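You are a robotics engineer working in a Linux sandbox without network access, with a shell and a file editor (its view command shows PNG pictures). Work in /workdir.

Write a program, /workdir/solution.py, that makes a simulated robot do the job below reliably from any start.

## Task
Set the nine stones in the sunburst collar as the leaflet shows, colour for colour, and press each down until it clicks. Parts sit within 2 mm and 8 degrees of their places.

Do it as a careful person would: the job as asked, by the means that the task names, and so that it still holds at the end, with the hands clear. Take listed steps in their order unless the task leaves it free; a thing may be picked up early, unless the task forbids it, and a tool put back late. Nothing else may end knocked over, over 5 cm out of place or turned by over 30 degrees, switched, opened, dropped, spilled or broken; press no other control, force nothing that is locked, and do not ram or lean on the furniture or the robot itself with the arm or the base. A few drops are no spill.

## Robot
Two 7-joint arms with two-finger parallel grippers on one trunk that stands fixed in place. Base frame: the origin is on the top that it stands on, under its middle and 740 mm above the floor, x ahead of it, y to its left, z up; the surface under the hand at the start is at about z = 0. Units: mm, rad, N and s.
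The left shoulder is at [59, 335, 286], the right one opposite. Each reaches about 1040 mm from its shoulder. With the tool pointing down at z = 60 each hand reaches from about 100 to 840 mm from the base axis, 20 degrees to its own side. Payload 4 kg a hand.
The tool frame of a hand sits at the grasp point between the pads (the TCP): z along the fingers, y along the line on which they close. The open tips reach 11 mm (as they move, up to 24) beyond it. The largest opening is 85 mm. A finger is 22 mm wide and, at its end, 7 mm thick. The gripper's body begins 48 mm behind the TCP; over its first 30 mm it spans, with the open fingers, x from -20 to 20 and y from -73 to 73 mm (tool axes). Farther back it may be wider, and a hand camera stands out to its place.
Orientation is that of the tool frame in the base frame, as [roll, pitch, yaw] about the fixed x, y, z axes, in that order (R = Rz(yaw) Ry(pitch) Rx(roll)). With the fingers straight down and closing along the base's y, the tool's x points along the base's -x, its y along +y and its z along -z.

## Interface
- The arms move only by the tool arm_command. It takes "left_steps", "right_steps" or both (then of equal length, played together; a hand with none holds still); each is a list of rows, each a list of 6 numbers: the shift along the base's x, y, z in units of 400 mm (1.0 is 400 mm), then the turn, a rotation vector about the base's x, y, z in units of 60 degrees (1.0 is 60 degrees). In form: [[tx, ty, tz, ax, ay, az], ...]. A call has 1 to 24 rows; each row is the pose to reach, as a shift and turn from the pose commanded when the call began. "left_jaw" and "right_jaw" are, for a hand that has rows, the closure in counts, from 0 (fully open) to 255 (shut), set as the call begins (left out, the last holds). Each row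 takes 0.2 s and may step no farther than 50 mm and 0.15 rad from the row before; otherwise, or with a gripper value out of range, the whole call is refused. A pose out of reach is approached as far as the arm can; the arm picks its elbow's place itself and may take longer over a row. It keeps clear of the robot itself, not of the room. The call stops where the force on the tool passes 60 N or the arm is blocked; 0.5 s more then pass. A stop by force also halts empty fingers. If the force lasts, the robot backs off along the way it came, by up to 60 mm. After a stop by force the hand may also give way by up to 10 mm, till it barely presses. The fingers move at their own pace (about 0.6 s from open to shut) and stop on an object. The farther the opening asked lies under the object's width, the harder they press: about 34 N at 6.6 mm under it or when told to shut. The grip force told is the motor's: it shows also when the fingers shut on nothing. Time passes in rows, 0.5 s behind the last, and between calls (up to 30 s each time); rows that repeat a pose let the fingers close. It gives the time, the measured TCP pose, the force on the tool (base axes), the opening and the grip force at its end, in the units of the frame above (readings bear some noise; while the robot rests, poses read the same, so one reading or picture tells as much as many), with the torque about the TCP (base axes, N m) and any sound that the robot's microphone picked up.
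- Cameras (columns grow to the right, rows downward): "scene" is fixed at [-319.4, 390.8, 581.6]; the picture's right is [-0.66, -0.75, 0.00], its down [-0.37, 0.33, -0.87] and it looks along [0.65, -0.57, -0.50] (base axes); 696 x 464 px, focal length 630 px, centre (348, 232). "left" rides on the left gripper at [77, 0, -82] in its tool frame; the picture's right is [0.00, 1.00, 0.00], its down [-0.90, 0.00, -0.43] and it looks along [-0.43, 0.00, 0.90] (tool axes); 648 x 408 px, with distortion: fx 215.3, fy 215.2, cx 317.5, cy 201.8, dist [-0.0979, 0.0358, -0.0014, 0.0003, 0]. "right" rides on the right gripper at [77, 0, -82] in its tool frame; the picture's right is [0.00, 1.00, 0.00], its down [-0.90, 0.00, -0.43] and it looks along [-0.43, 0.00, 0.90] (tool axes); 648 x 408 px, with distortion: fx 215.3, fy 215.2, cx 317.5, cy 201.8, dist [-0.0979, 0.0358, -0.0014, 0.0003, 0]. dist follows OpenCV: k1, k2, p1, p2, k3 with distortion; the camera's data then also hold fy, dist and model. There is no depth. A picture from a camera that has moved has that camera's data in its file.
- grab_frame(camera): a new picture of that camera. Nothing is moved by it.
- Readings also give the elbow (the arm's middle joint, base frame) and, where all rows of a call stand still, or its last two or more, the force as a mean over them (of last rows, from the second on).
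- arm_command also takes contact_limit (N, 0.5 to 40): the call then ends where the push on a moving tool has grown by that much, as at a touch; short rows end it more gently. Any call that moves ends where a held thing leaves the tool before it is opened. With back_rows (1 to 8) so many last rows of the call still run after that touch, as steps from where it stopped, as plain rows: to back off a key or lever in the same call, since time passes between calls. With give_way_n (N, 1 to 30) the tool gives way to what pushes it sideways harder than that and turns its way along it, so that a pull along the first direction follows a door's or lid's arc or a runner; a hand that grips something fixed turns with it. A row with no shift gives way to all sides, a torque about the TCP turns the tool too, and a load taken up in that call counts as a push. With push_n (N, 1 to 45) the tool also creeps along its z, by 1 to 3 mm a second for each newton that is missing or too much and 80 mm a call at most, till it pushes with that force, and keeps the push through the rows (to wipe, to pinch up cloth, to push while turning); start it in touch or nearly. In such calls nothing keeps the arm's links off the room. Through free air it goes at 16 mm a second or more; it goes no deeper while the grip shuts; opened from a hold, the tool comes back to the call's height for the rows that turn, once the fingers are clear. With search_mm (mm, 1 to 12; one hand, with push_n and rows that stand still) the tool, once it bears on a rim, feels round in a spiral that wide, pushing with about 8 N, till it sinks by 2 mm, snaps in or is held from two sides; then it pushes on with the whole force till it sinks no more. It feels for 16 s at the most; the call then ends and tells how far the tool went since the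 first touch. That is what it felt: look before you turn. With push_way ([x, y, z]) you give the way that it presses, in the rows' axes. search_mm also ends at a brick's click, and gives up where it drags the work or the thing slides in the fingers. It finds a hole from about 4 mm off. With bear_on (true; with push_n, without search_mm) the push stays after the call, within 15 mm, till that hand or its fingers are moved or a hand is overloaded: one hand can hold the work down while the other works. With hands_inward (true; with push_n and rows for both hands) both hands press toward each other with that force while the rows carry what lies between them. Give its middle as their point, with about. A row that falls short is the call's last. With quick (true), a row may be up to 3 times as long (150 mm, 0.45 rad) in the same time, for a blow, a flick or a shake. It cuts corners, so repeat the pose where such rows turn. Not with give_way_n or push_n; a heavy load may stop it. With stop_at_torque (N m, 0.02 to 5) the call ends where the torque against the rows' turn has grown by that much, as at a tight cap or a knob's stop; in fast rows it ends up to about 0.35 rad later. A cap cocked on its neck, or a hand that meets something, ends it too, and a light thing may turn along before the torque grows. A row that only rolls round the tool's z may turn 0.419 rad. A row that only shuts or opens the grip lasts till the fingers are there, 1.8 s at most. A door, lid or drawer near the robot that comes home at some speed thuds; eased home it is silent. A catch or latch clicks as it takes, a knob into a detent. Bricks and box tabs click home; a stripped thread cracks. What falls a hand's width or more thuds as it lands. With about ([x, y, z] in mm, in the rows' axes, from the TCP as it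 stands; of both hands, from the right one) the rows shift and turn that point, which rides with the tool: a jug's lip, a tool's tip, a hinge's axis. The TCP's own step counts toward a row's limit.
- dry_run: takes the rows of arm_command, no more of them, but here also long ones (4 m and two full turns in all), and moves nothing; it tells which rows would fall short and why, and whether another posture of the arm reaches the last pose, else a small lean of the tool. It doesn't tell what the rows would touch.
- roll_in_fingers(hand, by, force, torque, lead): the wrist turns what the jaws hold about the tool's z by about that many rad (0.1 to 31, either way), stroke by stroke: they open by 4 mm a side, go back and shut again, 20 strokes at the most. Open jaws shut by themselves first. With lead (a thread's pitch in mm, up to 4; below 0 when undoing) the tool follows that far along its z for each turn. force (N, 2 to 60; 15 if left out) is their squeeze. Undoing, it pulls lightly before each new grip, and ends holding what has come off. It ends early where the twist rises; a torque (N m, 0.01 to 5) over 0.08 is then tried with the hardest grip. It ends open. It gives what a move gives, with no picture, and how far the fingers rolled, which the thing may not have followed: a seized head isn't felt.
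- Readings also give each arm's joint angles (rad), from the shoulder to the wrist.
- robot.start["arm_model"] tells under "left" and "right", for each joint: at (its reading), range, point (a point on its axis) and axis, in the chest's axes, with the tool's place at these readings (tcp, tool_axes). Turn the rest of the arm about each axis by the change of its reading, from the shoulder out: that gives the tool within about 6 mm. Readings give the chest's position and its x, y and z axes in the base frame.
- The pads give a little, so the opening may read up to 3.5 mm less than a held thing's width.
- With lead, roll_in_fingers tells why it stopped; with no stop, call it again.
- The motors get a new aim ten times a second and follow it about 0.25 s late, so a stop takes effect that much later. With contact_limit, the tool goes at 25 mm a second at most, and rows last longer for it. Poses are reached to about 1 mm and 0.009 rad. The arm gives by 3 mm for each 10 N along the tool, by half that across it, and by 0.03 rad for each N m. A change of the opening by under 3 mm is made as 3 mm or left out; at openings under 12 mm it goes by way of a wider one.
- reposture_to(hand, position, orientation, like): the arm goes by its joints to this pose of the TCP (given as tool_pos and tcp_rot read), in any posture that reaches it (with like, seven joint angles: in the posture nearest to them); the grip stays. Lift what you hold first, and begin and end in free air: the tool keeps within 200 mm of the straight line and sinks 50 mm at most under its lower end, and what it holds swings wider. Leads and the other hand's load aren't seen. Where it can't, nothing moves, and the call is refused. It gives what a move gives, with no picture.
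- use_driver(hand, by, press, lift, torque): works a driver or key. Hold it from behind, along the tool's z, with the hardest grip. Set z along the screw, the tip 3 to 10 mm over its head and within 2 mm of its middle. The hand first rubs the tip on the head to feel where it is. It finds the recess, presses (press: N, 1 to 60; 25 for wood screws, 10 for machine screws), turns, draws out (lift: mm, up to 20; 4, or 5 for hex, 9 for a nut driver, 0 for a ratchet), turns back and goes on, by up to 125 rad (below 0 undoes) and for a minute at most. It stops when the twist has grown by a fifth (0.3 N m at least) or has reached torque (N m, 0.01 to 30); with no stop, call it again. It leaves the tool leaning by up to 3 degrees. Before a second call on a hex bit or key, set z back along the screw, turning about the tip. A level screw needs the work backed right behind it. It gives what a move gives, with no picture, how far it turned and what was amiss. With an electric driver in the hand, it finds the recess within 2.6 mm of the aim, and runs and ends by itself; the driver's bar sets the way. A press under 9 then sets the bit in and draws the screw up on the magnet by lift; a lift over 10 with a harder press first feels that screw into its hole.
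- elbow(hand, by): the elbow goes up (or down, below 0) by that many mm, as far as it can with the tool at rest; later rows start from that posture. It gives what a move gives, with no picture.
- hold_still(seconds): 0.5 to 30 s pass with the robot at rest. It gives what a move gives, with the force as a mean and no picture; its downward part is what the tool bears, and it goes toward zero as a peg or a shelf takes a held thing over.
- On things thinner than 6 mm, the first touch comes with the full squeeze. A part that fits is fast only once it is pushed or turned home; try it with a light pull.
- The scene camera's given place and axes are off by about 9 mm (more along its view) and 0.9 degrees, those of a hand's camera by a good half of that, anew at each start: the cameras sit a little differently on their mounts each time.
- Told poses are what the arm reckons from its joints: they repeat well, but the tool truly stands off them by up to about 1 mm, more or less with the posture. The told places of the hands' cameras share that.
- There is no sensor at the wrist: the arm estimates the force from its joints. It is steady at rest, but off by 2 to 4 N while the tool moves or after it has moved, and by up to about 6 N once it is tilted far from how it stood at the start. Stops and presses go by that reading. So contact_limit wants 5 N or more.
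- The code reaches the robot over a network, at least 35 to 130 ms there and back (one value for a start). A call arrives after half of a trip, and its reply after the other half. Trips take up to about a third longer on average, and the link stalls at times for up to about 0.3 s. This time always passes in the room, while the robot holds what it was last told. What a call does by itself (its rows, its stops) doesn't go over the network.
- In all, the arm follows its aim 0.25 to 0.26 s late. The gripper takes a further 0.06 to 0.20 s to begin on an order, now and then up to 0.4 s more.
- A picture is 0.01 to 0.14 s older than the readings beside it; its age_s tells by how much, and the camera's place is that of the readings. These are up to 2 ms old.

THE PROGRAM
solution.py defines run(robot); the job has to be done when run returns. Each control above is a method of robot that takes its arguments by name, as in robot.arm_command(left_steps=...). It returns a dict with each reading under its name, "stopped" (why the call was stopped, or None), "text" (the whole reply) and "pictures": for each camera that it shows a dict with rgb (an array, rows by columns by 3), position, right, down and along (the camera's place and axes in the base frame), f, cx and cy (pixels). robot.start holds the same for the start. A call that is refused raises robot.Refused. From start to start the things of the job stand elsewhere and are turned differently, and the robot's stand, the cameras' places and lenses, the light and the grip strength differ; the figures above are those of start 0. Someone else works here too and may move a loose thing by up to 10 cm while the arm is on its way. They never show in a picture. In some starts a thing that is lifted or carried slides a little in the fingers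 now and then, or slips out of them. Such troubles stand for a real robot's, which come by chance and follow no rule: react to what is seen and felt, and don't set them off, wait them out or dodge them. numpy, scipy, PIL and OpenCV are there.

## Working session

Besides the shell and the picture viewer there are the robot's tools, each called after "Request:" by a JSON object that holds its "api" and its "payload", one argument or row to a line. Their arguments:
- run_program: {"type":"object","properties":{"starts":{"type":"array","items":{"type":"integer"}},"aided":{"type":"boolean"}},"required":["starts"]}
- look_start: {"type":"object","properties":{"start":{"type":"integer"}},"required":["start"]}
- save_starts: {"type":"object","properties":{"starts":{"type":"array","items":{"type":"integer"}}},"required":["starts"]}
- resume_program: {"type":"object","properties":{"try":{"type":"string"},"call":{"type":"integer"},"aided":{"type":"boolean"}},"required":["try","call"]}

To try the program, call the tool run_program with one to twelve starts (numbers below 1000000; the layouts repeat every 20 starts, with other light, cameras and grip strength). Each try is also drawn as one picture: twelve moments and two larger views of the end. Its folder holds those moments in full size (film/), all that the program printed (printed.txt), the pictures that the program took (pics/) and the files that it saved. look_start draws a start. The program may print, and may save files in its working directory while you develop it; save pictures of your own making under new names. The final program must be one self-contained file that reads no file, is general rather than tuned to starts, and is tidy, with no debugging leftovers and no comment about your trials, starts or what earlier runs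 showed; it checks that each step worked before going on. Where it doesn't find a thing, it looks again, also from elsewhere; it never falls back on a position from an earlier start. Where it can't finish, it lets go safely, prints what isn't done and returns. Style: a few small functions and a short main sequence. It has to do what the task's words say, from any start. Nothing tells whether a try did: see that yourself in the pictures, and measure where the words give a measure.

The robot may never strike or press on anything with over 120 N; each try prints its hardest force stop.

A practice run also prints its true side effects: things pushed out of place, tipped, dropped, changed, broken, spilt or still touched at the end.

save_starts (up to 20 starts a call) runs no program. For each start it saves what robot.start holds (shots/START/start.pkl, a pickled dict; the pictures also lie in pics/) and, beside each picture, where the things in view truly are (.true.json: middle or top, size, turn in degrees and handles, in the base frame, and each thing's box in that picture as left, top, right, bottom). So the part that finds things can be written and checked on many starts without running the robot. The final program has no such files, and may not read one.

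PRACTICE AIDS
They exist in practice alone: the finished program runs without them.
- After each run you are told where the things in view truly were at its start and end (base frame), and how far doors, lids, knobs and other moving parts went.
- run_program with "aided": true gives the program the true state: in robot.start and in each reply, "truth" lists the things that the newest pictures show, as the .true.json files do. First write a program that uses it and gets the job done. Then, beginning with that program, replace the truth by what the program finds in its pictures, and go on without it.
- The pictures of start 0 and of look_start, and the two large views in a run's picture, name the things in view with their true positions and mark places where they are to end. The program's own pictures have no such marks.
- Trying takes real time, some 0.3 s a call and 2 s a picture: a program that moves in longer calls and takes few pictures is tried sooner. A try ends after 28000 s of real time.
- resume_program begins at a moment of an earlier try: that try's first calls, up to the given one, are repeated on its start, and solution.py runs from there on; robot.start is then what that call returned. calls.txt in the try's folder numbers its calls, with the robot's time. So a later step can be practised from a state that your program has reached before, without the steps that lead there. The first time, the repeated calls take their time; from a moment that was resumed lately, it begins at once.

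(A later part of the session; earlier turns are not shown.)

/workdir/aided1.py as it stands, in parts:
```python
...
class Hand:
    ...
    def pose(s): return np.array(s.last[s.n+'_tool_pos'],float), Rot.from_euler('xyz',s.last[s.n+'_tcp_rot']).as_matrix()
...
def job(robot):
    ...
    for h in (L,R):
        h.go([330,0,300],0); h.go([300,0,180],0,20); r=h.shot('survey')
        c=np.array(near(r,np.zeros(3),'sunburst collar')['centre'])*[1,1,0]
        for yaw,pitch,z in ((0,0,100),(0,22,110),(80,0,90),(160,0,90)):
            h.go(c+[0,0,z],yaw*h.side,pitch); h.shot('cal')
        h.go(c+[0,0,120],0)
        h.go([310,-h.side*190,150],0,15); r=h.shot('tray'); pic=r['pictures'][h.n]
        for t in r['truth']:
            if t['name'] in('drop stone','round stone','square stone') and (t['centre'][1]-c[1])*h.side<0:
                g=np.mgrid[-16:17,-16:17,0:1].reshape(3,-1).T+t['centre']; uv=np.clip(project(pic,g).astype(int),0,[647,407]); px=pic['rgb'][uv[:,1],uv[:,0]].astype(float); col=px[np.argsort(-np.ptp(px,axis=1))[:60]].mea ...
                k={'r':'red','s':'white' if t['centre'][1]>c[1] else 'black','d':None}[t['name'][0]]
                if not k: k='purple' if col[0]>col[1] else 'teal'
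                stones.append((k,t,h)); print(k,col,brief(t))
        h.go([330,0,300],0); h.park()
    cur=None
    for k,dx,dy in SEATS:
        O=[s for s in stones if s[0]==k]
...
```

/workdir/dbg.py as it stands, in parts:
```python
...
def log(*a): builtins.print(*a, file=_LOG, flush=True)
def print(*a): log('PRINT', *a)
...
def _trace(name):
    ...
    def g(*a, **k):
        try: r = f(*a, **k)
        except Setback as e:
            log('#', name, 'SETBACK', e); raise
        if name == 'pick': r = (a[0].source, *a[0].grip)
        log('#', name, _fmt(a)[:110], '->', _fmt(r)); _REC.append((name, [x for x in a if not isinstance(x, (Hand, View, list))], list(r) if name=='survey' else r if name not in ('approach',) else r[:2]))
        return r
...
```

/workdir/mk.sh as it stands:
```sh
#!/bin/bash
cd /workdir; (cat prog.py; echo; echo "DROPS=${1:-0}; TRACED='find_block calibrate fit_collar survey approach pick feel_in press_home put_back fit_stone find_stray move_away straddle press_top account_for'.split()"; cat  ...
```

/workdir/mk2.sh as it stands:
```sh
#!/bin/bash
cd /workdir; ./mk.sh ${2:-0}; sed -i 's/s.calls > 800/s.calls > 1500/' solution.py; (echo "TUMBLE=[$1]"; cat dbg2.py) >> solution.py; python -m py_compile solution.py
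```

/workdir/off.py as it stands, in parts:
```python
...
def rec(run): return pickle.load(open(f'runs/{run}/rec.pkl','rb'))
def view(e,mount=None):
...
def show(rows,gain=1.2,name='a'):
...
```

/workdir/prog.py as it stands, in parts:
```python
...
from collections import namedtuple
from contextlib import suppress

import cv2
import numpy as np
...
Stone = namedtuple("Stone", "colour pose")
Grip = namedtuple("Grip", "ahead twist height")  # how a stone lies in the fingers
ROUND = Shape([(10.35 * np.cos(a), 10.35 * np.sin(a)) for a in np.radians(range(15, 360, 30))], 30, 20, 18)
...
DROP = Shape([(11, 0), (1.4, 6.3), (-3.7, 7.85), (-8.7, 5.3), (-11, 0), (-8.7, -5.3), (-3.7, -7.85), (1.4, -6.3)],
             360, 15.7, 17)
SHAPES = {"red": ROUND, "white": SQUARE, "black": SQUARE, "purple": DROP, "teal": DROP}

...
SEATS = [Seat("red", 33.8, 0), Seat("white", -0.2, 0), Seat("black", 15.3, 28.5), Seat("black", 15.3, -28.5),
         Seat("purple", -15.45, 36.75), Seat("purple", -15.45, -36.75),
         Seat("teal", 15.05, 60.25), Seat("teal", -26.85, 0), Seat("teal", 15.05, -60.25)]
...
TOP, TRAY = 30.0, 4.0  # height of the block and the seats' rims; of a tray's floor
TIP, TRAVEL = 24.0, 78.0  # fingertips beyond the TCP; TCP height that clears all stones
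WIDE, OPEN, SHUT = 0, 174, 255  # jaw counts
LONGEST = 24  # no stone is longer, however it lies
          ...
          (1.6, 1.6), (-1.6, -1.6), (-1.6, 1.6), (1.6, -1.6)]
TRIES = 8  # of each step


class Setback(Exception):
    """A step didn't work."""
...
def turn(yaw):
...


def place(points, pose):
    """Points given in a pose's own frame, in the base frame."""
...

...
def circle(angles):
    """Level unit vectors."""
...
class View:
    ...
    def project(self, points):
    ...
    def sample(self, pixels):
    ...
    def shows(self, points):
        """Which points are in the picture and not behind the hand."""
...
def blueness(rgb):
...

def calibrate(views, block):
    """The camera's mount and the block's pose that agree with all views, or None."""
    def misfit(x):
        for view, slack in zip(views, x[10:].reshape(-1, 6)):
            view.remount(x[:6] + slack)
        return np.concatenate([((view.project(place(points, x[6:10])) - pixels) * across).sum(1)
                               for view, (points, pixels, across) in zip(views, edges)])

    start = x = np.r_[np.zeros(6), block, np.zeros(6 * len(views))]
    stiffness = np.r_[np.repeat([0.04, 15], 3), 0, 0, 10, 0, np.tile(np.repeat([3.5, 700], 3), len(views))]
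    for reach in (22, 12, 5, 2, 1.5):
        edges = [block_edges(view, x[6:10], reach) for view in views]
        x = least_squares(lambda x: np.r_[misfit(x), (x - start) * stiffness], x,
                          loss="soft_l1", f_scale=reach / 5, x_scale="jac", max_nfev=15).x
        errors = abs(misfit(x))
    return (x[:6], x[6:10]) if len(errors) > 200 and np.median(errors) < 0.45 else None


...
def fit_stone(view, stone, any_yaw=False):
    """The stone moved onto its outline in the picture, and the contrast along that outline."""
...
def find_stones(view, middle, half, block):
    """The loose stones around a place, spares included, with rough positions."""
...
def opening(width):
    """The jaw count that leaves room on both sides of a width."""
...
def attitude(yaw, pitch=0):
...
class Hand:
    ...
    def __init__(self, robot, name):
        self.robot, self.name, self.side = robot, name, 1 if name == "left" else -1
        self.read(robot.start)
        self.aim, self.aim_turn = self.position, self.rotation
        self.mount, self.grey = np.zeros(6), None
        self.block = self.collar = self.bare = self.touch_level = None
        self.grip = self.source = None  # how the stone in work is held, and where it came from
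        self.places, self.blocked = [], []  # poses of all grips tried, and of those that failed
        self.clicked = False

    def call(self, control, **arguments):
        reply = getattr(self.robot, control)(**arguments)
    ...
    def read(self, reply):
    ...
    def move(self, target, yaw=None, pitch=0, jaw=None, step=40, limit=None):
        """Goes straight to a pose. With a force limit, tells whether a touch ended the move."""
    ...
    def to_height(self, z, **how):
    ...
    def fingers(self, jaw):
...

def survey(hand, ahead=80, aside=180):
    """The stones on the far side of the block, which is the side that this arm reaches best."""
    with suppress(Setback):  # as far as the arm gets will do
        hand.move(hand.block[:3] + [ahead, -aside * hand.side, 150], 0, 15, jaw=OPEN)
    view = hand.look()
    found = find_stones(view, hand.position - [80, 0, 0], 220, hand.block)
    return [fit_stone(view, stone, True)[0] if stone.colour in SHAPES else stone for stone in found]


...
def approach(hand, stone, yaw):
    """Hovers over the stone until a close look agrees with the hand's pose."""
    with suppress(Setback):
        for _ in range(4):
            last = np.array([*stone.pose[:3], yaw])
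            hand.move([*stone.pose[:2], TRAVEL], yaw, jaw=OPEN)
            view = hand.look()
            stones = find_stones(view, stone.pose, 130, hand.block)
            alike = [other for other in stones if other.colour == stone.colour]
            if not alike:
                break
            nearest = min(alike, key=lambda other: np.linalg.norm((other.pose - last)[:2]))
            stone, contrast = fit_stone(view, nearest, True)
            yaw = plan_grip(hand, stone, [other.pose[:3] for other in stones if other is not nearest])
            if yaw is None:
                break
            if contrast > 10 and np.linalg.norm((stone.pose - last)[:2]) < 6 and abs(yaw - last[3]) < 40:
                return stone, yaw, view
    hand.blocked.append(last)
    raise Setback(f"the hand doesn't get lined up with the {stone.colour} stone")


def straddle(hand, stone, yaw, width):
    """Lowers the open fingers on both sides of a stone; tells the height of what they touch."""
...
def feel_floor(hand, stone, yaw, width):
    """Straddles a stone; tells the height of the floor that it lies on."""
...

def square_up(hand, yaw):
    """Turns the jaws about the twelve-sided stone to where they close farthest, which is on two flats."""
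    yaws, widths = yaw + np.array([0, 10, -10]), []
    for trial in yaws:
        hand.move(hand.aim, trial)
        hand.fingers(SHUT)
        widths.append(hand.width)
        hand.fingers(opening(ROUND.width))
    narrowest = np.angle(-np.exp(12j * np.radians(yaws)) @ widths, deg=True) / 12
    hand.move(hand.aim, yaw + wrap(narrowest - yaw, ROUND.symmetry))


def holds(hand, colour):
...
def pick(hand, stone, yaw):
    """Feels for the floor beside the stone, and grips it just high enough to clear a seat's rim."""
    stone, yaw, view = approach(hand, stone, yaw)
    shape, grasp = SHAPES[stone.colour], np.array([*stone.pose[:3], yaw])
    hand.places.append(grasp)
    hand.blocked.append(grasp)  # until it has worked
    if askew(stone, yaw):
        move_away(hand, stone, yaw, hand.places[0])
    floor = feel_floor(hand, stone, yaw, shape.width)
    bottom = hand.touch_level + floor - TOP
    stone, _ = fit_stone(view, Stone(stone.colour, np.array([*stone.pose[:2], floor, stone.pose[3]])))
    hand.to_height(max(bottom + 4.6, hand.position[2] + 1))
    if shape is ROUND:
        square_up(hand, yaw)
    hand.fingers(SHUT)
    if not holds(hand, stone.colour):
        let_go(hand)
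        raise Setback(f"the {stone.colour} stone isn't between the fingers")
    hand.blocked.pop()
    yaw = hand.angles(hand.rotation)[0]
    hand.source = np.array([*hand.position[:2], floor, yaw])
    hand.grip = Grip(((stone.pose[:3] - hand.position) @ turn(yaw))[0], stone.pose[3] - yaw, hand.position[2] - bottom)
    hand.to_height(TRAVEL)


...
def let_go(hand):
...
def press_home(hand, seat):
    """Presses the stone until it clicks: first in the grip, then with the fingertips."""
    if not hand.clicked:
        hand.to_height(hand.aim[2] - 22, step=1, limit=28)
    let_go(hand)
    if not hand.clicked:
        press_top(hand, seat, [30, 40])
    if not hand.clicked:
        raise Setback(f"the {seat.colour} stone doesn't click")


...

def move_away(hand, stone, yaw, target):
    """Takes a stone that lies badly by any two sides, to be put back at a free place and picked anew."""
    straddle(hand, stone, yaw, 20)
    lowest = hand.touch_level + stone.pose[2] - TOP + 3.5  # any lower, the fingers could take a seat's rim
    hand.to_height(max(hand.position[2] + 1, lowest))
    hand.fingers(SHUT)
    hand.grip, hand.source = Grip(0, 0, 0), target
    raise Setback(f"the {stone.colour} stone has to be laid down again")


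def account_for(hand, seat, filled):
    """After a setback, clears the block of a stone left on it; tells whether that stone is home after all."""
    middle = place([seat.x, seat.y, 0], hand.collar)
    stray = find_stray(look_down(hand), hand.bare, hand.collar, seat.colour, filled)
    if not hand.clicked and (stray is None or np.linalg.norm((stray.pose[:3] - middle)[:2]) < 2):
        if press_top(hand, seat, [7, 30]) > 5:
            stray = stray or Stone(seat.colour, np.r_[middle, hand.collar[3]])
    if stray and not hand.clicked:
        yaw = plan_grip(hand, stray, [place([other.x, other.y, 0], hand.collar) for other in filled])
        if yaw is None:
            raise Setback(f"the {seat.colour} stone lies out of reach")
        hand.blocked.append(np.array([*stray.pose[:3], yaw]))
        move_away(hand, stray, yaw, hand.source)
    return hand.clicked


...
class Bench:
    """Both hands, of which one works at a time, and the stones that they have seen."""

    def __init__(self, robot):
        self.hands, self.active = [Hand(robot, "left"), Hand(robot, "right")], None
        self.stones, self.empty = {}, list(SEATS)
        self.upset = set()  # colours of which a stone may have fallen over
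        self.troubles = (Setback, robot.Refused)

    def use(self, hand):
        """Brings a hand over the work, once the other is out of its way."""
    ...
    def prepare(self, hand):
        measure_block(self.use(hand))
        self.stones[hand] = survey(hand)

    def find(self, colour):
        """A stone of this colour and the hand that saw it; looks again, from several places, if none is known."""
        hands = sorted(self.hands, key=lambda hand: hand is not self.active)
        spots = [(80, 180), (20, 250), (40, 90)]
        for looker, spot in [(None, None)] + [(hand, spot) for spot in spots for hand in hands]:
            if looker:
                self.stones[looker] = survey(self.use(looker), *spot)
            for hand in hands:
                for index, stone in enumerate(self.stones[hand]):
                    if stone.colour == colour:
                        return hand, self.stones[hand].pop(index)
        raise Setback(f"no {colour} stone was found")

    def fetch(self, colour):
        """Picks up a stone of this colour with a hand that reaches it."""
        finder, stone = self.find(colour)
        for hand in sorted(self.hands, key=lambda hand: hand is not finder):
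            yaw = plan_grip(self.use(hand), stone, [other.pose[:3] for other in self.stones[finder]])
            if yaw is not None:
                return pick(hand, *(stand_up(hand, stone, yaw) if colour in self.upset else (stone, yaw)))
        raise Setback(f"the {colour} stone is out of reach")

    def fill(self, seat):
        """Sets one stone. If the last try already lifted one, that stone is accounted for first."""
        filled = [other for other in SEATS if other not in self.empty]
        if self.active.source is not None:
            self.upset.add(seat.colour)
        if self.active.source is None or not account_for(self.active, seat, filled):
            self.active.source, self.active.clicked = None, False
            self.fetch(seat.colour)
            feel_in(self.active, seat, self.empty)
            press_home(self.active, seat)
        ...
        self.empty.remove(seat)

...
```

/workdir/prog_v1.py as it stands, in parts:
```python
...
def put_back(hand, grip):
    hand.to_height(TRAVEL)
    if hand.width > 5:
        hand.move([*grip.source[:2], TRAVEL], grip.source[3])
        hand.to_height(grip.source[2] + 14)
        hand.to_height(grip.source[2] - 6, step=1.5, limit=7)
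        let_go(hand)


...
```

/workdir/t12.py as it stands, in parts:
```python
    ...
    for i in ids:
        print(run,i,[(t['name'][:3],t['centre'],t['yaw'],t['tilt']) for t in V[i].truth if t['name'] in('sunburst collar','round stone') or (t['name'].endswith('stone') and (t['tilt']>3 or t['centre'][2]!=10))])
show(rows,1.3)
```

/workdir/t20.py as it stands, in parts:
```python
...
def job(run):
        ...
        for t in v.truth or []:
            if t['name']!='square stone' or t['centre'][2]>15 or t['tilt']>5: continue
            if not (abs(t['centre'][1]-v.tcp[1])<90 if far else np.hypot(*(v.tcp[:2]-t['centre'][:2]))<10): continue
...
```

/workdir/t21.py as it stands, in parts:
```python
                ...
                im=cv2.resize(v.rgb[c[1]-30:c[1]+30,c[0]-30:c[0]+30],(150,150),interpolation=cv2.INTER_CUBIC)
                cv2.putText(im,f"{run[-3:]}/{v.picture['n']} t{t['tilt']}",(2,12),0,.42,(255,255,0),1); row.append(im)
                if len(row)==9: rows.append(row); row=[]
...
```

View /workdir/v/a.png

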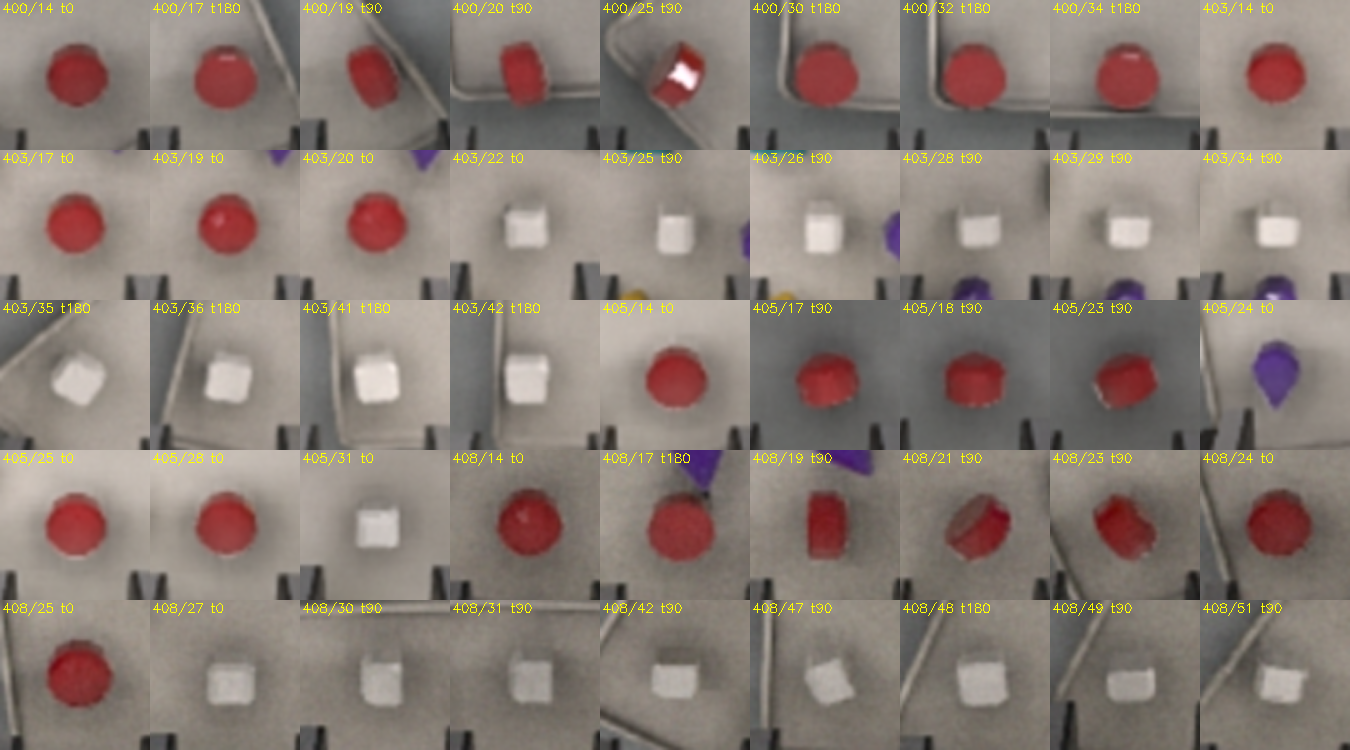

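```bash
cd /workdir && for s in 400 405 408; do echo == $s; grep -E "^# (fit_stone|approach|survey)|pic|dry" runs/027_start$s/log.txt | awk '/^# survey/{buf=""; next} /^# approach.*SETBACK/{print buf "FAIL"; buf=""; next} /^# approach/{buf=""; next} /pic/{buf=buf " | " $3; next} /dry/{buf=buf " dry"; next} {sub(/.*-> /,""); gsub(/ 4.00/,""); buf=buf " " $0}' | cut -c1-330; done
cat > t22.py <<'E'
from off import *
import sys
for run in sorted(glob.glob(f'runs/{sys.argv[1]}_start*')):
    R=rec(run.split('/')[1]); last={}; out=[]
    for e in R:
        if e[0]!='pic' or not e[3]: continue
        for t in e[3]:
            if t['name']=='stone tray':
                k=t['centre'][1]>0; c=np.r_[t['centre'][:2],t['yaw']]
                if k in last and abs(c-last[k]).max()>2.5: out.append(f"pic{e[2]['n']}:{(c-last[k]).astype(int)}")
                last[k]=c
    print(run,*out)
E
python t22.py 027
```

```text
== 400
 | 20FAIL
 | 22FAIL
 | 25 ((red [369.38 145.75 2.62]) 6.50) | 26FAIL
== 405
 ((white [188.59 154.84 3.60 38.81]) 48.67) | (right | 32 | 33FAIL
 | 35FAIL
 | 37FAIL
 | 39 ((white [305.92 143.06 11.05]) 12.23) | 40FAIL
 | 42FAIL
 | 46FAIL
 | 47FAIL
== 408
 | 31 ((white [248.86 162.10 -4.07]) 32.46) | 32 ((white [247.06 165.10 -4.37]) 37.48) | 33 ((white [248.70 161.78 -3.82]) 32.87) | 34 ((white [246.59 164.79 -1.16]) 37.82)FAIL
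 | 42FAIL
 | 60 ((white [305.81 242.23 -7.10]) 7.26) | 61 ((white [256.62 248.69 -4.80]) 11.29) | 62FAIL
runs/027_start400 pic18:[2 9 0] pic20:[-25  17 -18] pic29:[ 30 -16  -2] pic33:[-1  9  4]
runs/027_start403 pic18:[-1  3  1] pic26:[-2 -3  0] pic29:[-4  3  0] pic35:[-2  5  0]
runs/027_start405
runs/027_start408 pic19:[4 9 0] pic31:[ 2  8 -2] pic37:[0 3 0] pic42:[-3 -1  0] pic47:[ 1 -3 -1] pic49:[12  6  2] pic51:[4 2 1]
```

```bash
cd /workdir && cat > t23.py <<'E'
from off import *
import sys
rows=[];row=[]
for run in sorted(sum([glob.glob(f'runs/{p}_start*') for p in sys.argv[1:]],[])):
    R=rec(run.split('/')[1]); blocks={}; h=None
    for e in R:
        if e[0]=='pic': h=e[1]
        if e[0]=='calibrate' and e[2]: blocks[h]=np.array(e[2][1])
        if e[0]!='pic' or not e[3] or h not in blocks: continue
        v=view(e)
        if abs(v.tcp[2]-78)>4: continue
        ts=[t for t in e[3] if t['name'] in('round stone','square stone','drop stone') and np.linalg.norm(np.array(t['centre'][:2])-v.tcp[:2])<30 and t['centre'][2]<20]
        if not ts: continue
        found=find_stones(v,v.tcp,130,blocks[h])
        for t in ts:
            c=np.array(t['centre'])
            if any(np.linalg.norm(s.pose[:2]-c[:2])<9 for s in found): continue
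            p=np.r_[c[:2],10]; core,ring=(p+r*circle(np.arange(0,360,6)) for r in (5,19))
            rg=v.sample(v.project(ring[v.shows(ring)])); d,b=np.percentile(rg.mean(-1),[30,80]); sh=np.percentile(v.sample(v.project(core)).mean(-1),30)
            print(run[-3:],v.picture['n'],t['name'],t['centre'],t['tilt'],'shows',v.shows(core).all(),'even %.2f blue %.3f shade/b %.2f'%(b/d,np.percentile(blueness(rg),70),sh/b))
            c=v.project(c[None])[0].astype(int)
            im=cv2.resize(v.rgb[c[1]-40:c[1]+40,c[0]-40:c[0]+40],(150,150),interpolation=cv2.INTER_CUBIC)
            cv2.putText(im,f"{run[-3:]}/{v.picture['n']} t{t['tilt']}",(2,12),0,.42,(255,255,0),1); row.append(im)
            if len(row)==9: rows.append(row); row=[]
if row: rows.append(row)
if rows: show(rows[:6],1.2)
E
python t23.py 027 019 015; grep -E "^# survey|TRUE|FORCED" runs/027_start405/log.txt | tail -14 | cut -c1-210
```

```text
t88 35 drop stone [315.0, 196.0, 10.0] 0 shows False even 1.20 blue -0.081 shade/b 0.47
400 20 round stone [364.0, 140.0, 14.0] 90 shows True even 1.64 blue -0.033 shade/b 0.53
400 22 round stone [364.0, 140.0, 14.0] 90 shows True even 1.67 blue -0.034 shade/b 0.49
400 26 round stone [364.0, 139.0, 14.0] 90 shows True even 1.76 blue -0.052 shade/b 0.48
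405 44 square stone [150.0, 216.0, 11.0] 90 shows False even 1.17 blue -0.035 shade/b 0.92
408 39 square stone [248.0, 161.0, 11.0] 90 shows True even 1.15 blue -0.088 shade/b 1.05
408 42 square stone [248.0, 160.0, 11.0] 90 shows True even 1.05 blue -0.088 shade/b 1.22
# survey (right 80 180) -> ((red [439.30 -29.54 4.00 10.06]) (purple [289.00 160.78 4.00 3.40]) (teal [177.23 202.32 4.00 39.78]) (spare [234.47 160.14 4.00 0.000]) (white [184.72 151.59 4.00 40.37]) (white [31
TRUE red [436.0, -28.0, 10.0] tilt 90 yaw -60.0 [-1.0, 21.0] err [-0.2 -0.5]
TRUE red [253.0, 198.0, 10.0] tilt 0 yaw -57.0 [4.0, 16.0] err [ 0.2 -0.5]
# survey (right 80 180) -> ((red [252.98 196.71 4.00 -12.99]) (purple [293.26 159.30 4.00 -5.99]) (teal [180.48 204.83 4.00 38.90]) (spare [238.55 162.87 4.00 0.000]) (white [188.35 154.24 4.00 39.07]) (white [
TRUE red [253.0, 197.0, 10.0] tilt 0 yaw -57.0 [4.0, 16.0] err [-0.1 -0. ]
TRUE red [253.0, 197.0, 10.0] tilt 0 yaw -57.0 [4.0, 16.0] err [ 0.5 -0.6]
TRUE white [189.0, 155.0, 10.0] tilt 0 yaw -50.0 [4.0, 16.0] err [-0.5 -0.3]
FORCED DROP
# survey (right 80 180) -> ((purple [293.35 159.63 4.00 -5.41]) (teal [180.72 205.14 4.00 38.39]) (spare [238.77 163.17 4.00 0.000]) (white [319.34 150.70 4.00 2.40]))
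# survey (right 80 180) -> ((purple [293.26 159.66 4.00 -1.50]) (teal [180.65 204.85 4.00 37.97]) (spare [238.70 162.98 4.00 0.000]) (white [319.04 147.06 4.00 -6.25]))
# survey (right 80 180) -> ((purple [293.57 159.86 4.00 -1.89]) (teal [180.93 204.91 4.00 38.34]) (spare [238.83 163.10 4.00 0.000]) (white [319.25 146.66 4.00 38.10]))
# survey (right 80 180) -> ((purple [293.42 159.45 4.00 -4.56]) (teal [180.85 204.87 4.00 39.72]) (spare [238.75 163.03 4.00 0.000]) (white [318.89 150.11 4.00 -0.37]))
# survey (right 80 180) -> ((purple [293.40 159.92 4.00 -4.88]) (teal [180.67 205.29 4.00 37.26]) (spare [238.49 163.13 4.00 0.000]) (white [174.86 226.17 4.00 9.88]) (white [319.08 148.25 4.00 -7.01]))
TRUE white [180.0, 205.0, 10.0] tilt 0 yaw -59.0 [4.0, 16.0] err [ 3.1 32.3]
```

```bash
cd /workdir && cp final_c.py prog.py && python - <<'E'
s=open('prog.py').read()
def rep(a,b):
    global s
    assert s.count(a)==1,(s.count(a),a); s=s.replace(a,b)
rep('''from contextlib import suppress
''','''from contextlib import suppress
from itertools import cycle
''')
rep('''TRIES = 8  # of each step
''','''LOOKOUTS = [(80, 180), (20, 250), (40, 90)]  # ahead of the block and across it
TRIES = 10  # of each step
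''')
rep('''        self.places, self.blocked = [], []  # poses of all grips tried, and of those that failed
        self.clicked = False
''','''        self.places, self.blocked = [], []  # poses of all grips tried, and of those that failed
        self.stones, self.lookouts = [], cycle(LOOKOUTS)
        self.clicked = self.inverted = False  # what pressing the stone in work has shown
''')
rep('''def survey(hand, ahead=80, aside=180):
    """The stones on the far side of the block, which is the side that this arm reaches best."""
''','''def survey(hand):
    """Lists the stones on the far side of the block, which this arm reaches best; each time from another place."""
    ahead, aside = next(hand.lookouts)
''')
rep('''    return [fit_stone(view, stone, True)[0] if''','''    hand.stones = [fit_stone(view, stone, True)[0] if''')
rep('''        for _ in range(4):
            last =''','''        for leeway in (40, 40, 40, 360):
            last =''')
rep('''abs(yaw - last[3]) < 40:''','''abs(yaw - last[3]) < leeway:''')
rep('''def square_up(hand, yaw):
    """Turns the jaws about the twelve-sided stone to where they close farthest, which is on two flats."""
    yaws, widths = yaw + np.array([0, 10, -10]), []
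    for trial in yaws:
        hand.move(hand.aim, trial)
        hand.fingers(SHUT)
        widths.append(hand.width)
        hand.fingers(opening(ROUND.width))
    narrowest = np.angle(-np.exp(12j * np.radians(yaws)) @ widths, deg=True) / 12
''','''def feel_floor(hand, stone, yaw, width, clearance):
    """Straddles a stone with the fingertips that high over the floor; tells the floor's height."""
    felt = straddle(hand, stone, yaw, width)
    if felt > TRAY + 5.5:
        raise Setback("something is under the fingers")
    floor = felt if felt < TRAY + 1.5 else TRAY  # else a finger is on the tray's rim
    hand.to_height(hand.touch_level - TOP + max(floor + clearance, felt + 1))
    return floor


def gauge(hand, yaws, width):
    """The widths on which the jaws shut at these yaws; they open for the given width after each."""
    widths = []
    for yaw in yaws:
        hand.move(hand.aim, yaw)
        hand.fingers(SHUT)
        widths.append(hand.width)
        hand.fingers(opening(width))
    return np.array(widths)


def square_up(hand, yaw):
    """Turns the jaws about the twelve-sided stone to where they close farthest, which is on two flats."""
    yaws = yaw + np.array([0, 10, -10])
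    narrowest = np.angle(-np.exp(12j * np.radians(yaws)) @ gauge(hand, yaws, ROUND.width), deg=True) / 12
''')
rep('''        move_away(hand, stone, yaw, hand.places[0])
    felt = straddle(hand, stone, yaw, shape.width)
    if felt > TRAY + 5.5:
        raise Setback("something is under the fingers")
    floor = felt if felt < TRAY + 1.5 else TRAY  # else a finger is on the tray's rim
    bottom = hand.touch_level + floor - TOP
    stone, _ = fit_stone(view, Stone(stone.colour, np.array([*stone.pose[:2], floor, stone.pose[3]])))
    hand.to_height(max(bottom + 4.6, hand.position[2] + 1))
''','''        move_away(hand, stone, yaw)
    floor = feel_floor(hand, stone, yaw, shape.width, 4.6)
    bottom = hand.touch_level + floor - TOP
    stone, _ = fit_stone(view, Stone(stone.colour, np.array([*stone.pose[:2], floor, stone.pose[3]])))
''')
rep('''    if not holds(hand, stone.colour):
        let_go(hand)
        raise Setback(f"the {stone.colour} stone isn't between''','''    if not holds(hand, stone.colour):
        if abs(hand.width - THICKNESS) < 0.8:
            lay_flat(hand, stone.colour)
        let_go(hand)
        raise Setback(f"the {stone.colour} stone isn't between''')
rep('''SHAPES = {"red"''','''THICKNESS, LONGEST = 12, 22  # of all stones; of the longest
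SHAPES = {"red"''')
rep('''    if not hand.clicked:
        raise Setback(f"the {seat.colour} stone doesn't click")''','''    if not hand.clicked:
        hand.inverted = True
        raise Setback(f"the {seat.colour} stone doesn't click")''')
rep('''def move_away(hand, stone, yaw, target):
    """Takes a stone that lies badly by any two sides, to be put back at a free place and picked anew."""
''','''def let_down(hand, spot, yaw, pitch):
    """Sets the held stone down on a spot; from a tilted hand it settles on its next face."""
    hand.grip, hand.source = Grip(0, 0, 0), spot
    hand.to_height(TRAVEL)
    hand.move([*spot[:2], TRAVEL] - attitude(yaw, pitch).apply([0, 0, TIP]) * [1, 1, 0], yaw, pitch)
    hand.to_height(TIP - 8, pitch=pitch, step=2.5, limit=7)
    hand.move(hand.aim, pitch=pitch, jaw=opening(hand.width))
    hand.grip = hand.source = None
    hand.to_height(TRAVEL, pitch=pitch)


def lay_flat(hand, colour):
    """Lays the held stone on a free spot and rolls it till it isn't on its side, and over if it was inverted."""
    stone, yaws = Stone(colour, hand.places[0]), np.array([-20, 70]) * hand.side
    for pitch in (0, 55, 55, 55, 55):
        let_down(hand, stone.pose, yaws[1], pitch)
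        hand.inverted &= pitch == 0
        feel_floor(hand, stone, yaws[0], LONGEST + 8, 5.5)
        widths = gauge(hand, yaws, LONGEST + 4)
        if not hand.inverted and not (abs(widths - THICKNESS) < 1).any():
            break
        hand.move(hand.aim, yaws[widths.argmax()])
        hand.fingers(SHUT)
    let_go(hand)
    hand.stones.insert(0, stone)
    raise Setback(f"the {colour} stone had to be laid down again")


def move_away(hand, stone, yaw):
    """Takes a stone that lies badly by any two sides, and lays it out to be picked anew."""
''')
rep('''    hand.grip, hand.source = Grip(0, 0, 0), target
    raise Setback(f"the {stone.colour} stone has to be laid down again")
''','''    if hand.width > 5:
        lay_flat(hand, stone.colour)
    let_go(hand)
    raise Setback(f"the {stone.colour} stone isn't between the fingers")
''')
rep('''move_away(hand, stray, yaw, hand.source)''','''move_away(hand, stray, yaw)''')
rep('''    """Both hands, of which one works at a time, and the stones that they have seen."""''','''    """Both hands, of which one works at a time, and the seats that are still empty."""''')
rep('''        self.stones, self.empty = {}, list(SEATS)
        self.troubles = (Setback, robot.Refused)''','''        self.empty, self.troubles = list(SEATS), (Setback, robot.Refused)''')
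rep('''        self.stones[hand] = survey(hand)
''','''        survey(hand)
''')
rep('''        spots = [(80, 180), (20, 250), (40, 90)]
        for looker, spot in [(None, None)] + [(hand, spot) for spot in spots for hand in hands]:
            if looker:
                self.stones[looker] = survey(self.use(looker), *spot)
            for hand in hands:
                for index, stone in enumerate(self.stones[hand]):
                    if stone.colour == colour:
                        return hand, self.stones[hand].pop(index)
''','''        for looker in [None] + [hand for hand in hands for _ in LOOKOUTS]:
            if looker:
                survey(self.use(looker))
            for hand in hands:
                for index, stone in enumerate(hand.stones):
                    if stone.colour == colour:
                        return hand, hand.stones.pop(index)
''')
rep('''for other in self.stones[finder]])''','''for other in finder.stones])''')
rep('''            self.active.source, self.active.clicked = None, False
            self.fetch''','''            self.active.source, self.active.clicked, self.active.inverted = None, False, False
            self.fetch''')
open('prog.py','w').write(s)
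E
awk 'length>120' prog.py
python - <<'E'
s=open('/workdir/dbg.py').read()
s=s.replace("        if name == 'pick':","        if name == 'survey': r = a[0].stones\n        if name == 'pick':")
open('/workdir/dbg.py','w').write(s)
E
cat > dbg2.py <<'E'

# ---- tumble test
def _near(ts, p):
    ts = [t for t in (ts or []) if 'stone' in t['name'] and 'tray' not in t['name']]
    return min(ts, key=lambda t: np.linalg.norm(np.array(t['centre'][:2]) - p[:2])) if ts else None
_ap = approach
def approach(hand, stone, yaw):
    r = _ap(hand, stone, yaw)
    t = _near([x for x in _REC if x[0] == 'pic'][-1][3], r[0].pose)
    if t: log('TRUE', stone.colour, t['centre'], 'tilt', t['tilt'], 'yaw', t['yaw'], 'err', (r[0].pose[:2] - t['centre'][:2]).round(1))
    return r
_ld = let_down
def let_down(hand, spot, yaw, pitch):
    _ld(hand, spot, yaw, pitch)
    t = _near(hand.call('grab_frame', camera=hand.name).get('truth'), spot)
    if t: log('LAID', pitch, t['centre'], 'tilt', t['tilt'], 'off', ((np.array(t['centre']) - spot[:3]) @ turn(yaw))[:2].round().astype(int))
for _n in ('gauge', 'lay_flat'): _trace(_n)
if TUMBLE:
    _feel = feel_in; _rng = np.random.default_rng(); _n = {}
    def feel_in(hand, seat, empty):
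        _n[seat] = _n.get(seat, 0) + 1
        if _n[seat] == 1 and SEATS.index(seat) in TUMBLE:
            spot = hand.source.copy(); st = Stone(seat.colour, spot); yaws = np.array([-20, 70]) * hand.side
            _ld(hand, spot, yaws[1], 0); n = _rng.integers(1, 3)
            for i in range(n):
                feel_floor(hand, st, yaws[0], 30, 5.5); w = gauge(hand, yaws, 26)
                hand.move(hand.aim, yaws[w.argmax()]); hand.fingers(SHUT); let_down(hand, spot, yaws[1], 55)
            hand.to_height(TRAVEL); log('FORCED DROP'); hand.source = spot; raise Setback('forced')
        return _feel(hand, seat, empty)
E
cat > su.py <<'E'
import sys,glob,re
for d in sorted(glob.glob(f'runs/{sys.argv[1]}_start*'),key=lambda s:int(s.split('start')[1])):
    if len(sys.argv)>2 and d.split('start')[1] not in sys.argv[2:]: continue
    line='== '+d+'\n '; nd=0
    for l in open(d+'/log.txt'):
        l=l.strip()
        if l.startswith('TRUE'): m=re.search(r'TRUE (\w+) .*tilt (\S+)',l); line+=f' {m[1]}{m[2]}'
        elif l.startswith('LAID'): m=re.search(r'LAID (\d+) .*tilt (\S+) off \[\s*(\S+)\s+(\S+)\]',l); line+=f' {">" if m[1]!="0" else "_"}{m[2]}@{m[3]},{m[4]}'
        elif l.startswith('# gauge') and l.count(' ')<11 and 'SETB' not in l and len(l.split('->')[1].split())==2: line+=' ('+'/'.join('%.1f'%float(x) for x in l.split('->')[1].strip(' []').split())+')'
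        elif l.startswith('# press_home') and 'SETBACK' not in l: line+=' SET\n '
        elif l.startswith('FORCED'): line+=' DROP'
        elif l.startswith('PRINT Not done'): nd+=1
        elif l.startswith(('PRINT','Traceback')) and 'forced' not in l: line+=' ['+re.sub(r'Setback: |the \w+ stone |stopped in row ','',l[6:])[:50]+']'
    print(re.sub(r'SET\n  (\w+0 SET\n  )+','SET+\n  ',line),'NOT DONE %d'%nd if nd else 'all done')
E
./mk2.sh 0,1,2,4,7
```

```text
(no output)
```

Request:
{"api": "run_program", "payload": {
  "starts": [400,403,405,408],
  "aided": true
}}

```text
start 400: the program ran to its end; ended at 1025 s after 642 calls; force stops 0; side effects: none; picture: runs/028_start400/film.png
truly, at the start (base frame, mm): round stone middle [365.0, 140.0, 10.0], turned -96.0 degrees; square stone middle [296.0, -271.0, 10.0], turned -115.0 degrees; square stone middle [272.0, 104.0, 10.0], turned -39.0 degrees; square stone middle [196.0, -275.0, 10.0], turned -79.0 degrees; drop stone middle [195.0, -226.0, 10.0], turned -104.0 degrees; drop stone middle [302.0, 169.0, 10.0], turned -73.0 degrees; drop stone middle [245.0, -221.0, 10.0], turned -59.0 degrees; drop stone middle [247.0, -272.0, 10.0], turned -64.0 degrees; drop stone middle [255.0, 152.0, 10.0], turned -48.0 degrees; collar leaflet middle [590.0, -22.0, 133.0], turned -80.0 degrees; spare bead middle [365.0, -381.0, 11.0], turned -90.0 degrees; spare stone middle [297.0, -220.0, 10.0], turned -68.0 degrees; ribbed bead middle [315.0, -381.0, 8.0], turned -90.0 degrees; sunburst collar middle [311.0, -55.0, 27.0], turned -90.0 degrees; ring bead middle [365.0, -429.0, 8.0], turned -90.0 degrees; spare stone middle [319.0, 122.0, 10.0], turned -84.0 degrees
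truly, at the end (base frame, mm): round stone middle [345.0, -55.0, 33.0], turned 120.0 degrees; square stone middle [326.0, -27.0, 33.0], turned -89.0 degrees; square stone middle [311.0, -56.0, 33.0], turned -90.0 degrees; square stone middle [327.0, -84.0, 33.0], turned -180.0 degrees; drop stone middle [326.0, 5.0, 33.0], turned -91.0 degrees; drop stone middle [295.0, -19.0, 33.0], turned -91.0 degrees; drop stone middle [327.0, -116.0, 33.0], turned -90.0 degrees; drop stone middle [296.0, -92.0, 33.0], turned -91.0 degrees; drop stone middle [284.0, -56.0, 33.0], turned -89.0 degrees; charm bar middle [310.0, -542.0, 94.0], turned -90.0 degrees; sunburst collar middle [311.0, -56.0, 27.0], turned -89.0 degrees; barrel bead middle [265.0, -429.0, 10.0], turned -90.0 degrees; spare stone middle [320.0, 124.0, 10.0], turned -84.0 degrees; spare bead middle [315.0, -429.0, 10.0], turned -90.0 degrees; drum bead middle [265.0, -381.0, 12.0], turned -90.0 degrees; bead tray middle [315.0, -405.0, 5.0], turned -90.0 degrees

start 403: the program ran to its end; ended at 648 s after 434 calls; force stops 0; side effects: none; picture: runs/028_start403/film.png
truly, at the start (base frame, mm): round stone middle [360.0, 166.0, 10.0], turned -108.0 degrees; square stone middle [405.0, -231.0, 10.0], turned -116.0 degrees; square stone middle [262.0, 149.0, 10.0], turned -50.0 degrees; square stone middle [305.0, -233.0, 10.0], turned -80.0 degrees; drop stone middle [305.0, -183.0, 10.0], turned -105.0 degrees; drop stone middle [304.0, 206.0, 10.0], turned -84.0 degrees; drop stone middle [355.0, -180.0, 10.0], turned -61.0 degrees; drop stone middle [356.0, -230.0, 10.0], turned -65.0 degrees; drop stone middle [254.0, 199.0, 10.0], turned -60.0 degrees; collar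 leaflet middle [590.0, 90.0, 133.0], turned -99.0 degrees; spare stone middle [311.0, 157.0, 10.0], turned -95.0 degrees; stone tray middle [307.0, 182.0, 5.0], turned -80.0 degrees; spare stone middle [407.0, -180.0, 10.0], turned -69.0 degrees; stone tray middle [355.0, -207.0, 5.0], turned -89.0 degrees; sunburst collar middle [311.0, -5.0, 27.0], turned -90.0 degrees; spare bead middle [365.0, -331.0, 11.0], turned -90.0 degrees
truly, at the end (base frame, mm): round stone middle [345.0, -5.0, 33.0], turned 28.0 degrees; square stone middle [406.0, -233.0, 10.0], turned -116.0 degrees; square stone middle [311.0, -5.0, 33.0], turned 90.0 degrees; square stone middle [327.0, 23.0, 33.0], turned 89.0 degrees; drop stone middle [306.0, -186.0, 10.0], turned -105.0 degrees; drop stone middle [305.0, 208.0, 10.0], turned -84.0 degrees; drop stone middle [355.0, -183.0, 10.0], turned -60.0 degrees; drop stone middle [357.0, -233.0, 10.0], turned -65.0 degrees; drop stone middle [255.0, 201.0, 10.0], turned -59.0 degrees; charm bar middle [310.0, -492.0, 94.0], turned -90.0 degrees; sunburst collar middle [312.0, -5.0, 27.0], turned -90.0 degrees; barrel bead middle [265.0, -379.0, 10.0], turned -90.0 degrees; loop nut middle [265.0, -601.0, 17.0], turned -65.0 degrees; spare bead middle [315.0, -379.0, 10.0], turned -90.0 degrees; spare stone middle [312.0, 159.0, 10.0], turned -95.0 degrees; barrel bead middle [315.0, -601.0, 10.0], turned -90.0 degrees

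start 405: the program ran to its end; ended at 1378 s after 873 calls; force stops 0; side effects: none; picture: runs/028_start405/film.png
truly, at the start (base frame, mm): round stone middle [283.0, 169.0, 10.0], turned -107.0 degrees; square stone middle [412.0, -201.0, 10.0], turned -113.0 degrees; square stone middle [185.0, 151.0, 10.0], turned -50.0 degrees; square stone middle [313.0, -208.0, 10.0], turned -77.0 degrees; drop stone middle [311.0, -158.0, 10.0], turned -102.0 degrees; drop stone middle [227.0, 210.0, 10.0], turned -84.0 degrees; drop stone middle [360.0, -153.0, 10.0], turned -58.0 degrees; drop stone middle [363.0, -203.0, 10.0], turned -62.0 degrees; drop stone middle [177.0, 202.0, 10.0], turned -59.0 degrees; sunburst collar middle [311.0, -5.0, 27.0], turned -90.0 degrees; spare stone middle [412.0, -150.0, 10.0], turned -66.0 degrees; collar leaflet middle [604.0, 41.0, 133.0], turned -90.0 degrees; stone tray middle [230.0, 185.0, 5.0], turned -80.0 degrees; spare stone middle [234.0, 160.0, 10.0], turned -95.0 degrees; stone tray middle [361.0, -179.0, 5.0], turned -86.0 degrees; spare bead middle [365.0, -331.0, 11.0], turned -90.0 degrees
truly, at the end (base frame, mm): round stone middle [344.0, -5.0, 33.0], turned 122.0 degrees; square stone middle [326.0, -34.0, 33.0], turned -179.0 degrees; square stone middle [310.0, -6.0, 33.0], turned -89.0 degrees; square stone middle [326.0, 23.0, 33.0], turned -179.0 degrees; drop stone middle [325.0, 54.0, 33.0], turned -90.0 degrees; drop stone middle [295.0, 31.0, 33.0], turned -89.0 degrees; drop stone middle [327.0, -66.0, 33.0], turned -89.0 degrees; drop stone middle [296.0, -43.0, 33.0], turned -91.0 degrees; drop stone middle [284.0, -6.0, 33.0], turned -89.0 degrees; charm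 bar middle [310.0, -492.0, 94.0], turned -90.0 degrees; sunburst collar middle [311.0, -6.0, 27.0], turned -89.0 degrees; barrel bead middle [265.0, -379.0, 10.0], turned -90.0 degrees; spare bead middle [315.0, -379.0, 10.0], turned -90.0 degrees; loop nut middle [265.0, -601.0, 17.0], turned -65.0 degrees; drum bead middle [265.0, -331.0, 12.0], turned -90.0 degrees; spare stone middle [416.0, -158.0, 10.0], turned -66.0 degrees

start 408: the program ran to its end; ended at 1184 s after 745 calls; force stops 0; side effects: none; picture: runs/028_start408/film.png
truly, at the start (base frame, mm): round stone middle [358.0, 138.0, 10.0], turned -121.0 degrees; square stone middle [306.0, -201.0, 10.0], turned -114.0 degrees; square stone middle [258.0, 145.0, 10.0], turned -64.0 degrees; square stone middle [206.0, -206.0, 10.0], turned -78.0 degrees; drop stone middle [205.0, -157.0, 10.0], turned -103.0 degrees; drop stone middle [312.0, 191.0, 10.0], turned -98.0 degrees; drop stone middle [255.0, -152.0, 10.0], turned -59.0 degrees; drop stone middle [257.0, -202.0, 10.0], turned -63.0 degrees; drop stone middle [262.0, 196.0, 10.0], turned -73.0 degrees; collar leaflet middle [540.0, 56.0, 133.0], turned -93.0 degrees; spare stone middle [308.0, 141.0, 10.0], turned -109.0 degrees; stone tray middle [309.0, 166.0, 5.0], turned -94.0 degrees; spare stone middle [307.0, -150.0, 10.0], turned -67.0 degrees; sunburst collar middle [261.0, -5.0, 27.0], turned -90.0 degrees; stone tray middle [255.0, -178.0, 5.0], turned -87.0 degrees; spare bead middle [315.0, -331.0, 11.0], turned -90.0 degrees
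truly, at the end (base frame, mm): round stone middle [295.0, -5.0, 33.0], turned 31.0 degrees; square stone middle [276.0, 23.0, 33.0], turned -89.0 degrees; square stone middle [261.0, -5.0, 33.0], turned -180.0 degrees; square stone middle [277.0, -34.0, 33.0], turned -179.0 degrees; drop stone middle [277.0, -65.0, 33.0], turned -91.0 degrees; drop stone middle [246.0, -42.0, 33.0], turned -91.0 degrees; drop stone middle [234.0, -5.0, 33.0], turned -88.0 degrees; drop stone middle [246.0, 31.0, 33.0], turned -90.0 degrees; drop stone middle [276.0, 55.0, 33.0], turned -89.0 degrees; charm bar middle [260.0, -492.0, 94.0], turned -90.0 degrees; sunburst collar middle [261.0, -5.0, 27.0], turned -90.0 degrees; collar leaflet middle [540.0, 56.0, 133.0], turned -93.0 degrees; spare stone middle [309.0, 144.0, 10.0], turned -109.0 degrees; spare bead middle [265.0, -379.0, 10.0], turned -90.0 degrees; barrel bead middle [215.0, -379.0, 10.0], turned -90.0 degrees; spare stone middle [311.0, -155.0, 10.0], turned -67.0 degrees
```

```bash
cd /workdir && cp final_c.py solution.py; python su.py 028; python t22.py 028
```

```text
== runs/028_start400
  red0 (19.7/19.7) >0@-3,0 DROP red0 SET
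  white0 (13.9/13.9) >90@6,-1 (11.9/13.9) >180@6,1 DROP white180 [doesn't click] _180@-1,1 (13.9/14.5) >119@3,0 (12.5/13.9) >0@8,1 (13.9/13.9) [had to be laid down again] white0 SET
  black0 (16.8/13.9) >0@-6,3 (13.9/16.8) >0@-8,1 DROP black0 SET+
  purple0 (22.3/15.7) >0@-7,3 (15.7/22.3) >0@-6,4 DROP purple0 SET+
  teal0 (22.3/15.7) >0@-8,3 DROP teal0 SET
  teal0 SET
  all done
== runs/028_start403
  red0 (19.5/19.5) >0@-3,0 (19.5/19.5) >0@-5,0 DROP red0 SET
  white0 (14.0/14.0) >0@-8,-1 DROP white0 SET
  black0 (14.0/14.0) >0@-6,0 DROP black0 SET
  [no black stone was found] [no black stone was found] [no black stone was found] [no black stone was found] [no black stone was found] [no black stone was found] [no black stone was found] [no black stone was found] [no black stone was found] [no black stone was found] NOT DONE 6
== runs/028_start405
  red0 (19.5/19.5) >0@-3,0 DROP red0 SET
  white0 (14.1/14.1) >90@6,-1 DROP white90 _90@-1,0 (14.1/12.2) >0@6,1 (14.1/14.1) [had to be laid down again] white0 SET
  black0 (14.1/14.1) >0@-8,0 (14.1/14.1) >0@-8,2 DROP black0 [isn't between the fingers] black0 SET+
  purple0 (22.4/15.7) >0@-7,4 (15.7/22.4) >0@-8,2 DROP purple0 [doesn't find its seat] purple0 SET+
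  teal0 (22.4/15.7) >0@-8,4 (15.7/22.4) >0@-7,1 DROP teal0 SET
  teal0 [doesn't find its seat] teal0 [doesn't find its seat] teal0 [doesn't find its seat] teal0 SET
  all done
== runs/028_start408
  red0 (19.5/19.5) >0@-3,-1 (19.5/19.5) >0@-4,-1 DROP red0 SET
  white0 (14.1/14.1) >50@2,-2 (15.9/14.1) >50@2,-2 DROP white50 _90@4,0 (14.1/12.3) >0@6,-2 (14.1/14.1) [had to be laid down again] white0 SET
  black0 (14.1/14.1) >50@0,-3 DROP black0 SET
  black50 [isn't between the fingers] black50 _90@0,0 (14.1/12.3) >0@7,-1 (14.1/14.1) [had to be laid down again] black0 SET
  purple0 (22.5/15.6) >0@-8,1 DROP purple0 SET+
  teal0 (22.5/15.6) >90@2,7 DROP teal0 SET
  teal90 _90@-1,0 (16.8/12.3) >0@4,-2 (15.6/21.3) [had to be laid down again] teal0 _0@-1,0 (15.6/22.5) [had to be laid down again] teal0 _0@-1,2 (21.3/15.6) [had to be laid down again] teal0 SET
  all done
runs/028_start400 pic44:[ 1 -3  0]
runs/028_start403
runs/028_start405
runs/028_start408 pic36:[ 3 -2  0]
```

```bash
cd /workdir && cat > t24.py <<'E'
from off import *
import sys
R=rec(sys.argv[1]); blocks={}; rows=[];row=[]; c=np.array([float(sys.argv[2]),float(sys.argv[3]),10]); n=0
for e in R:
    if e[0]=='pic': h=e[1]
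    if e[0]=='calibrate' and e[2]: blocks[h]=np.array(e[2][1])
    if e[0]!='pic' or h not in blocks: continue
    v=view(e)
    if v.tcp[2]<150 or np.sign(c[1])*(1 if h=='right' else -1)<0 or n>3: continue
    n+=1
    core,ring=(c+r*circle(np.arange(0,360,6)) for r in (5,19))
    rg=v.sample(v.project(ring[v.shows(ring)])); d,b=np.percentile(rg.mean(-1),[30,80]); sh=np.percentile(v.sample(v.project(core)).mean(-1),30)
    print(v.picture['n'],v.tcp,'shows',v.shows(core).all(),v.shows(ring).mean(),'even %.2f blue %.3f shade/d %.2f'%(b/d,np.percentile(blueness(rg),70),sh/d),[(s.colour,*s.pose[:2].round()) for s in find_stones(v,v.tcp-[80,0,0],220,blocks[h]) if s.colour=='black'])
    p=v.project(c[None])[0].astype(int); im=v.rgb.copy(); cv2.circle(im,tuple(map(int,p)),14,(255,255,0),1); row.append(im)
    if len(row)==2: rows.append(row); row=[]
show(rows,1.2)
E
python t24.py 028_start403 406 -233
```

```text
6 [ 392.3 -185.1  179.8] shows False 0.6333333333333333 even 1.03 blue -0.071 shade/d 0.36 [('black', np.float64(307.0), np.float64(-233.0))]
30 [ 332.3 -255.8  180.7] shows False 0.11666666666666667 even 1.02 blue -0.087 shade/d 0.37 [('black', np.float64(304.0), np.float64(-240.0))]
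33 [351.9 -95.  179.8] shows False 0.3 even 1.02 blue -0.070 shade/d 0.35 []
34 [ 392.2 -185.2  180.7] shows False 0.65 even 1.03 blue -0.071 shade/d 0.37 []
```

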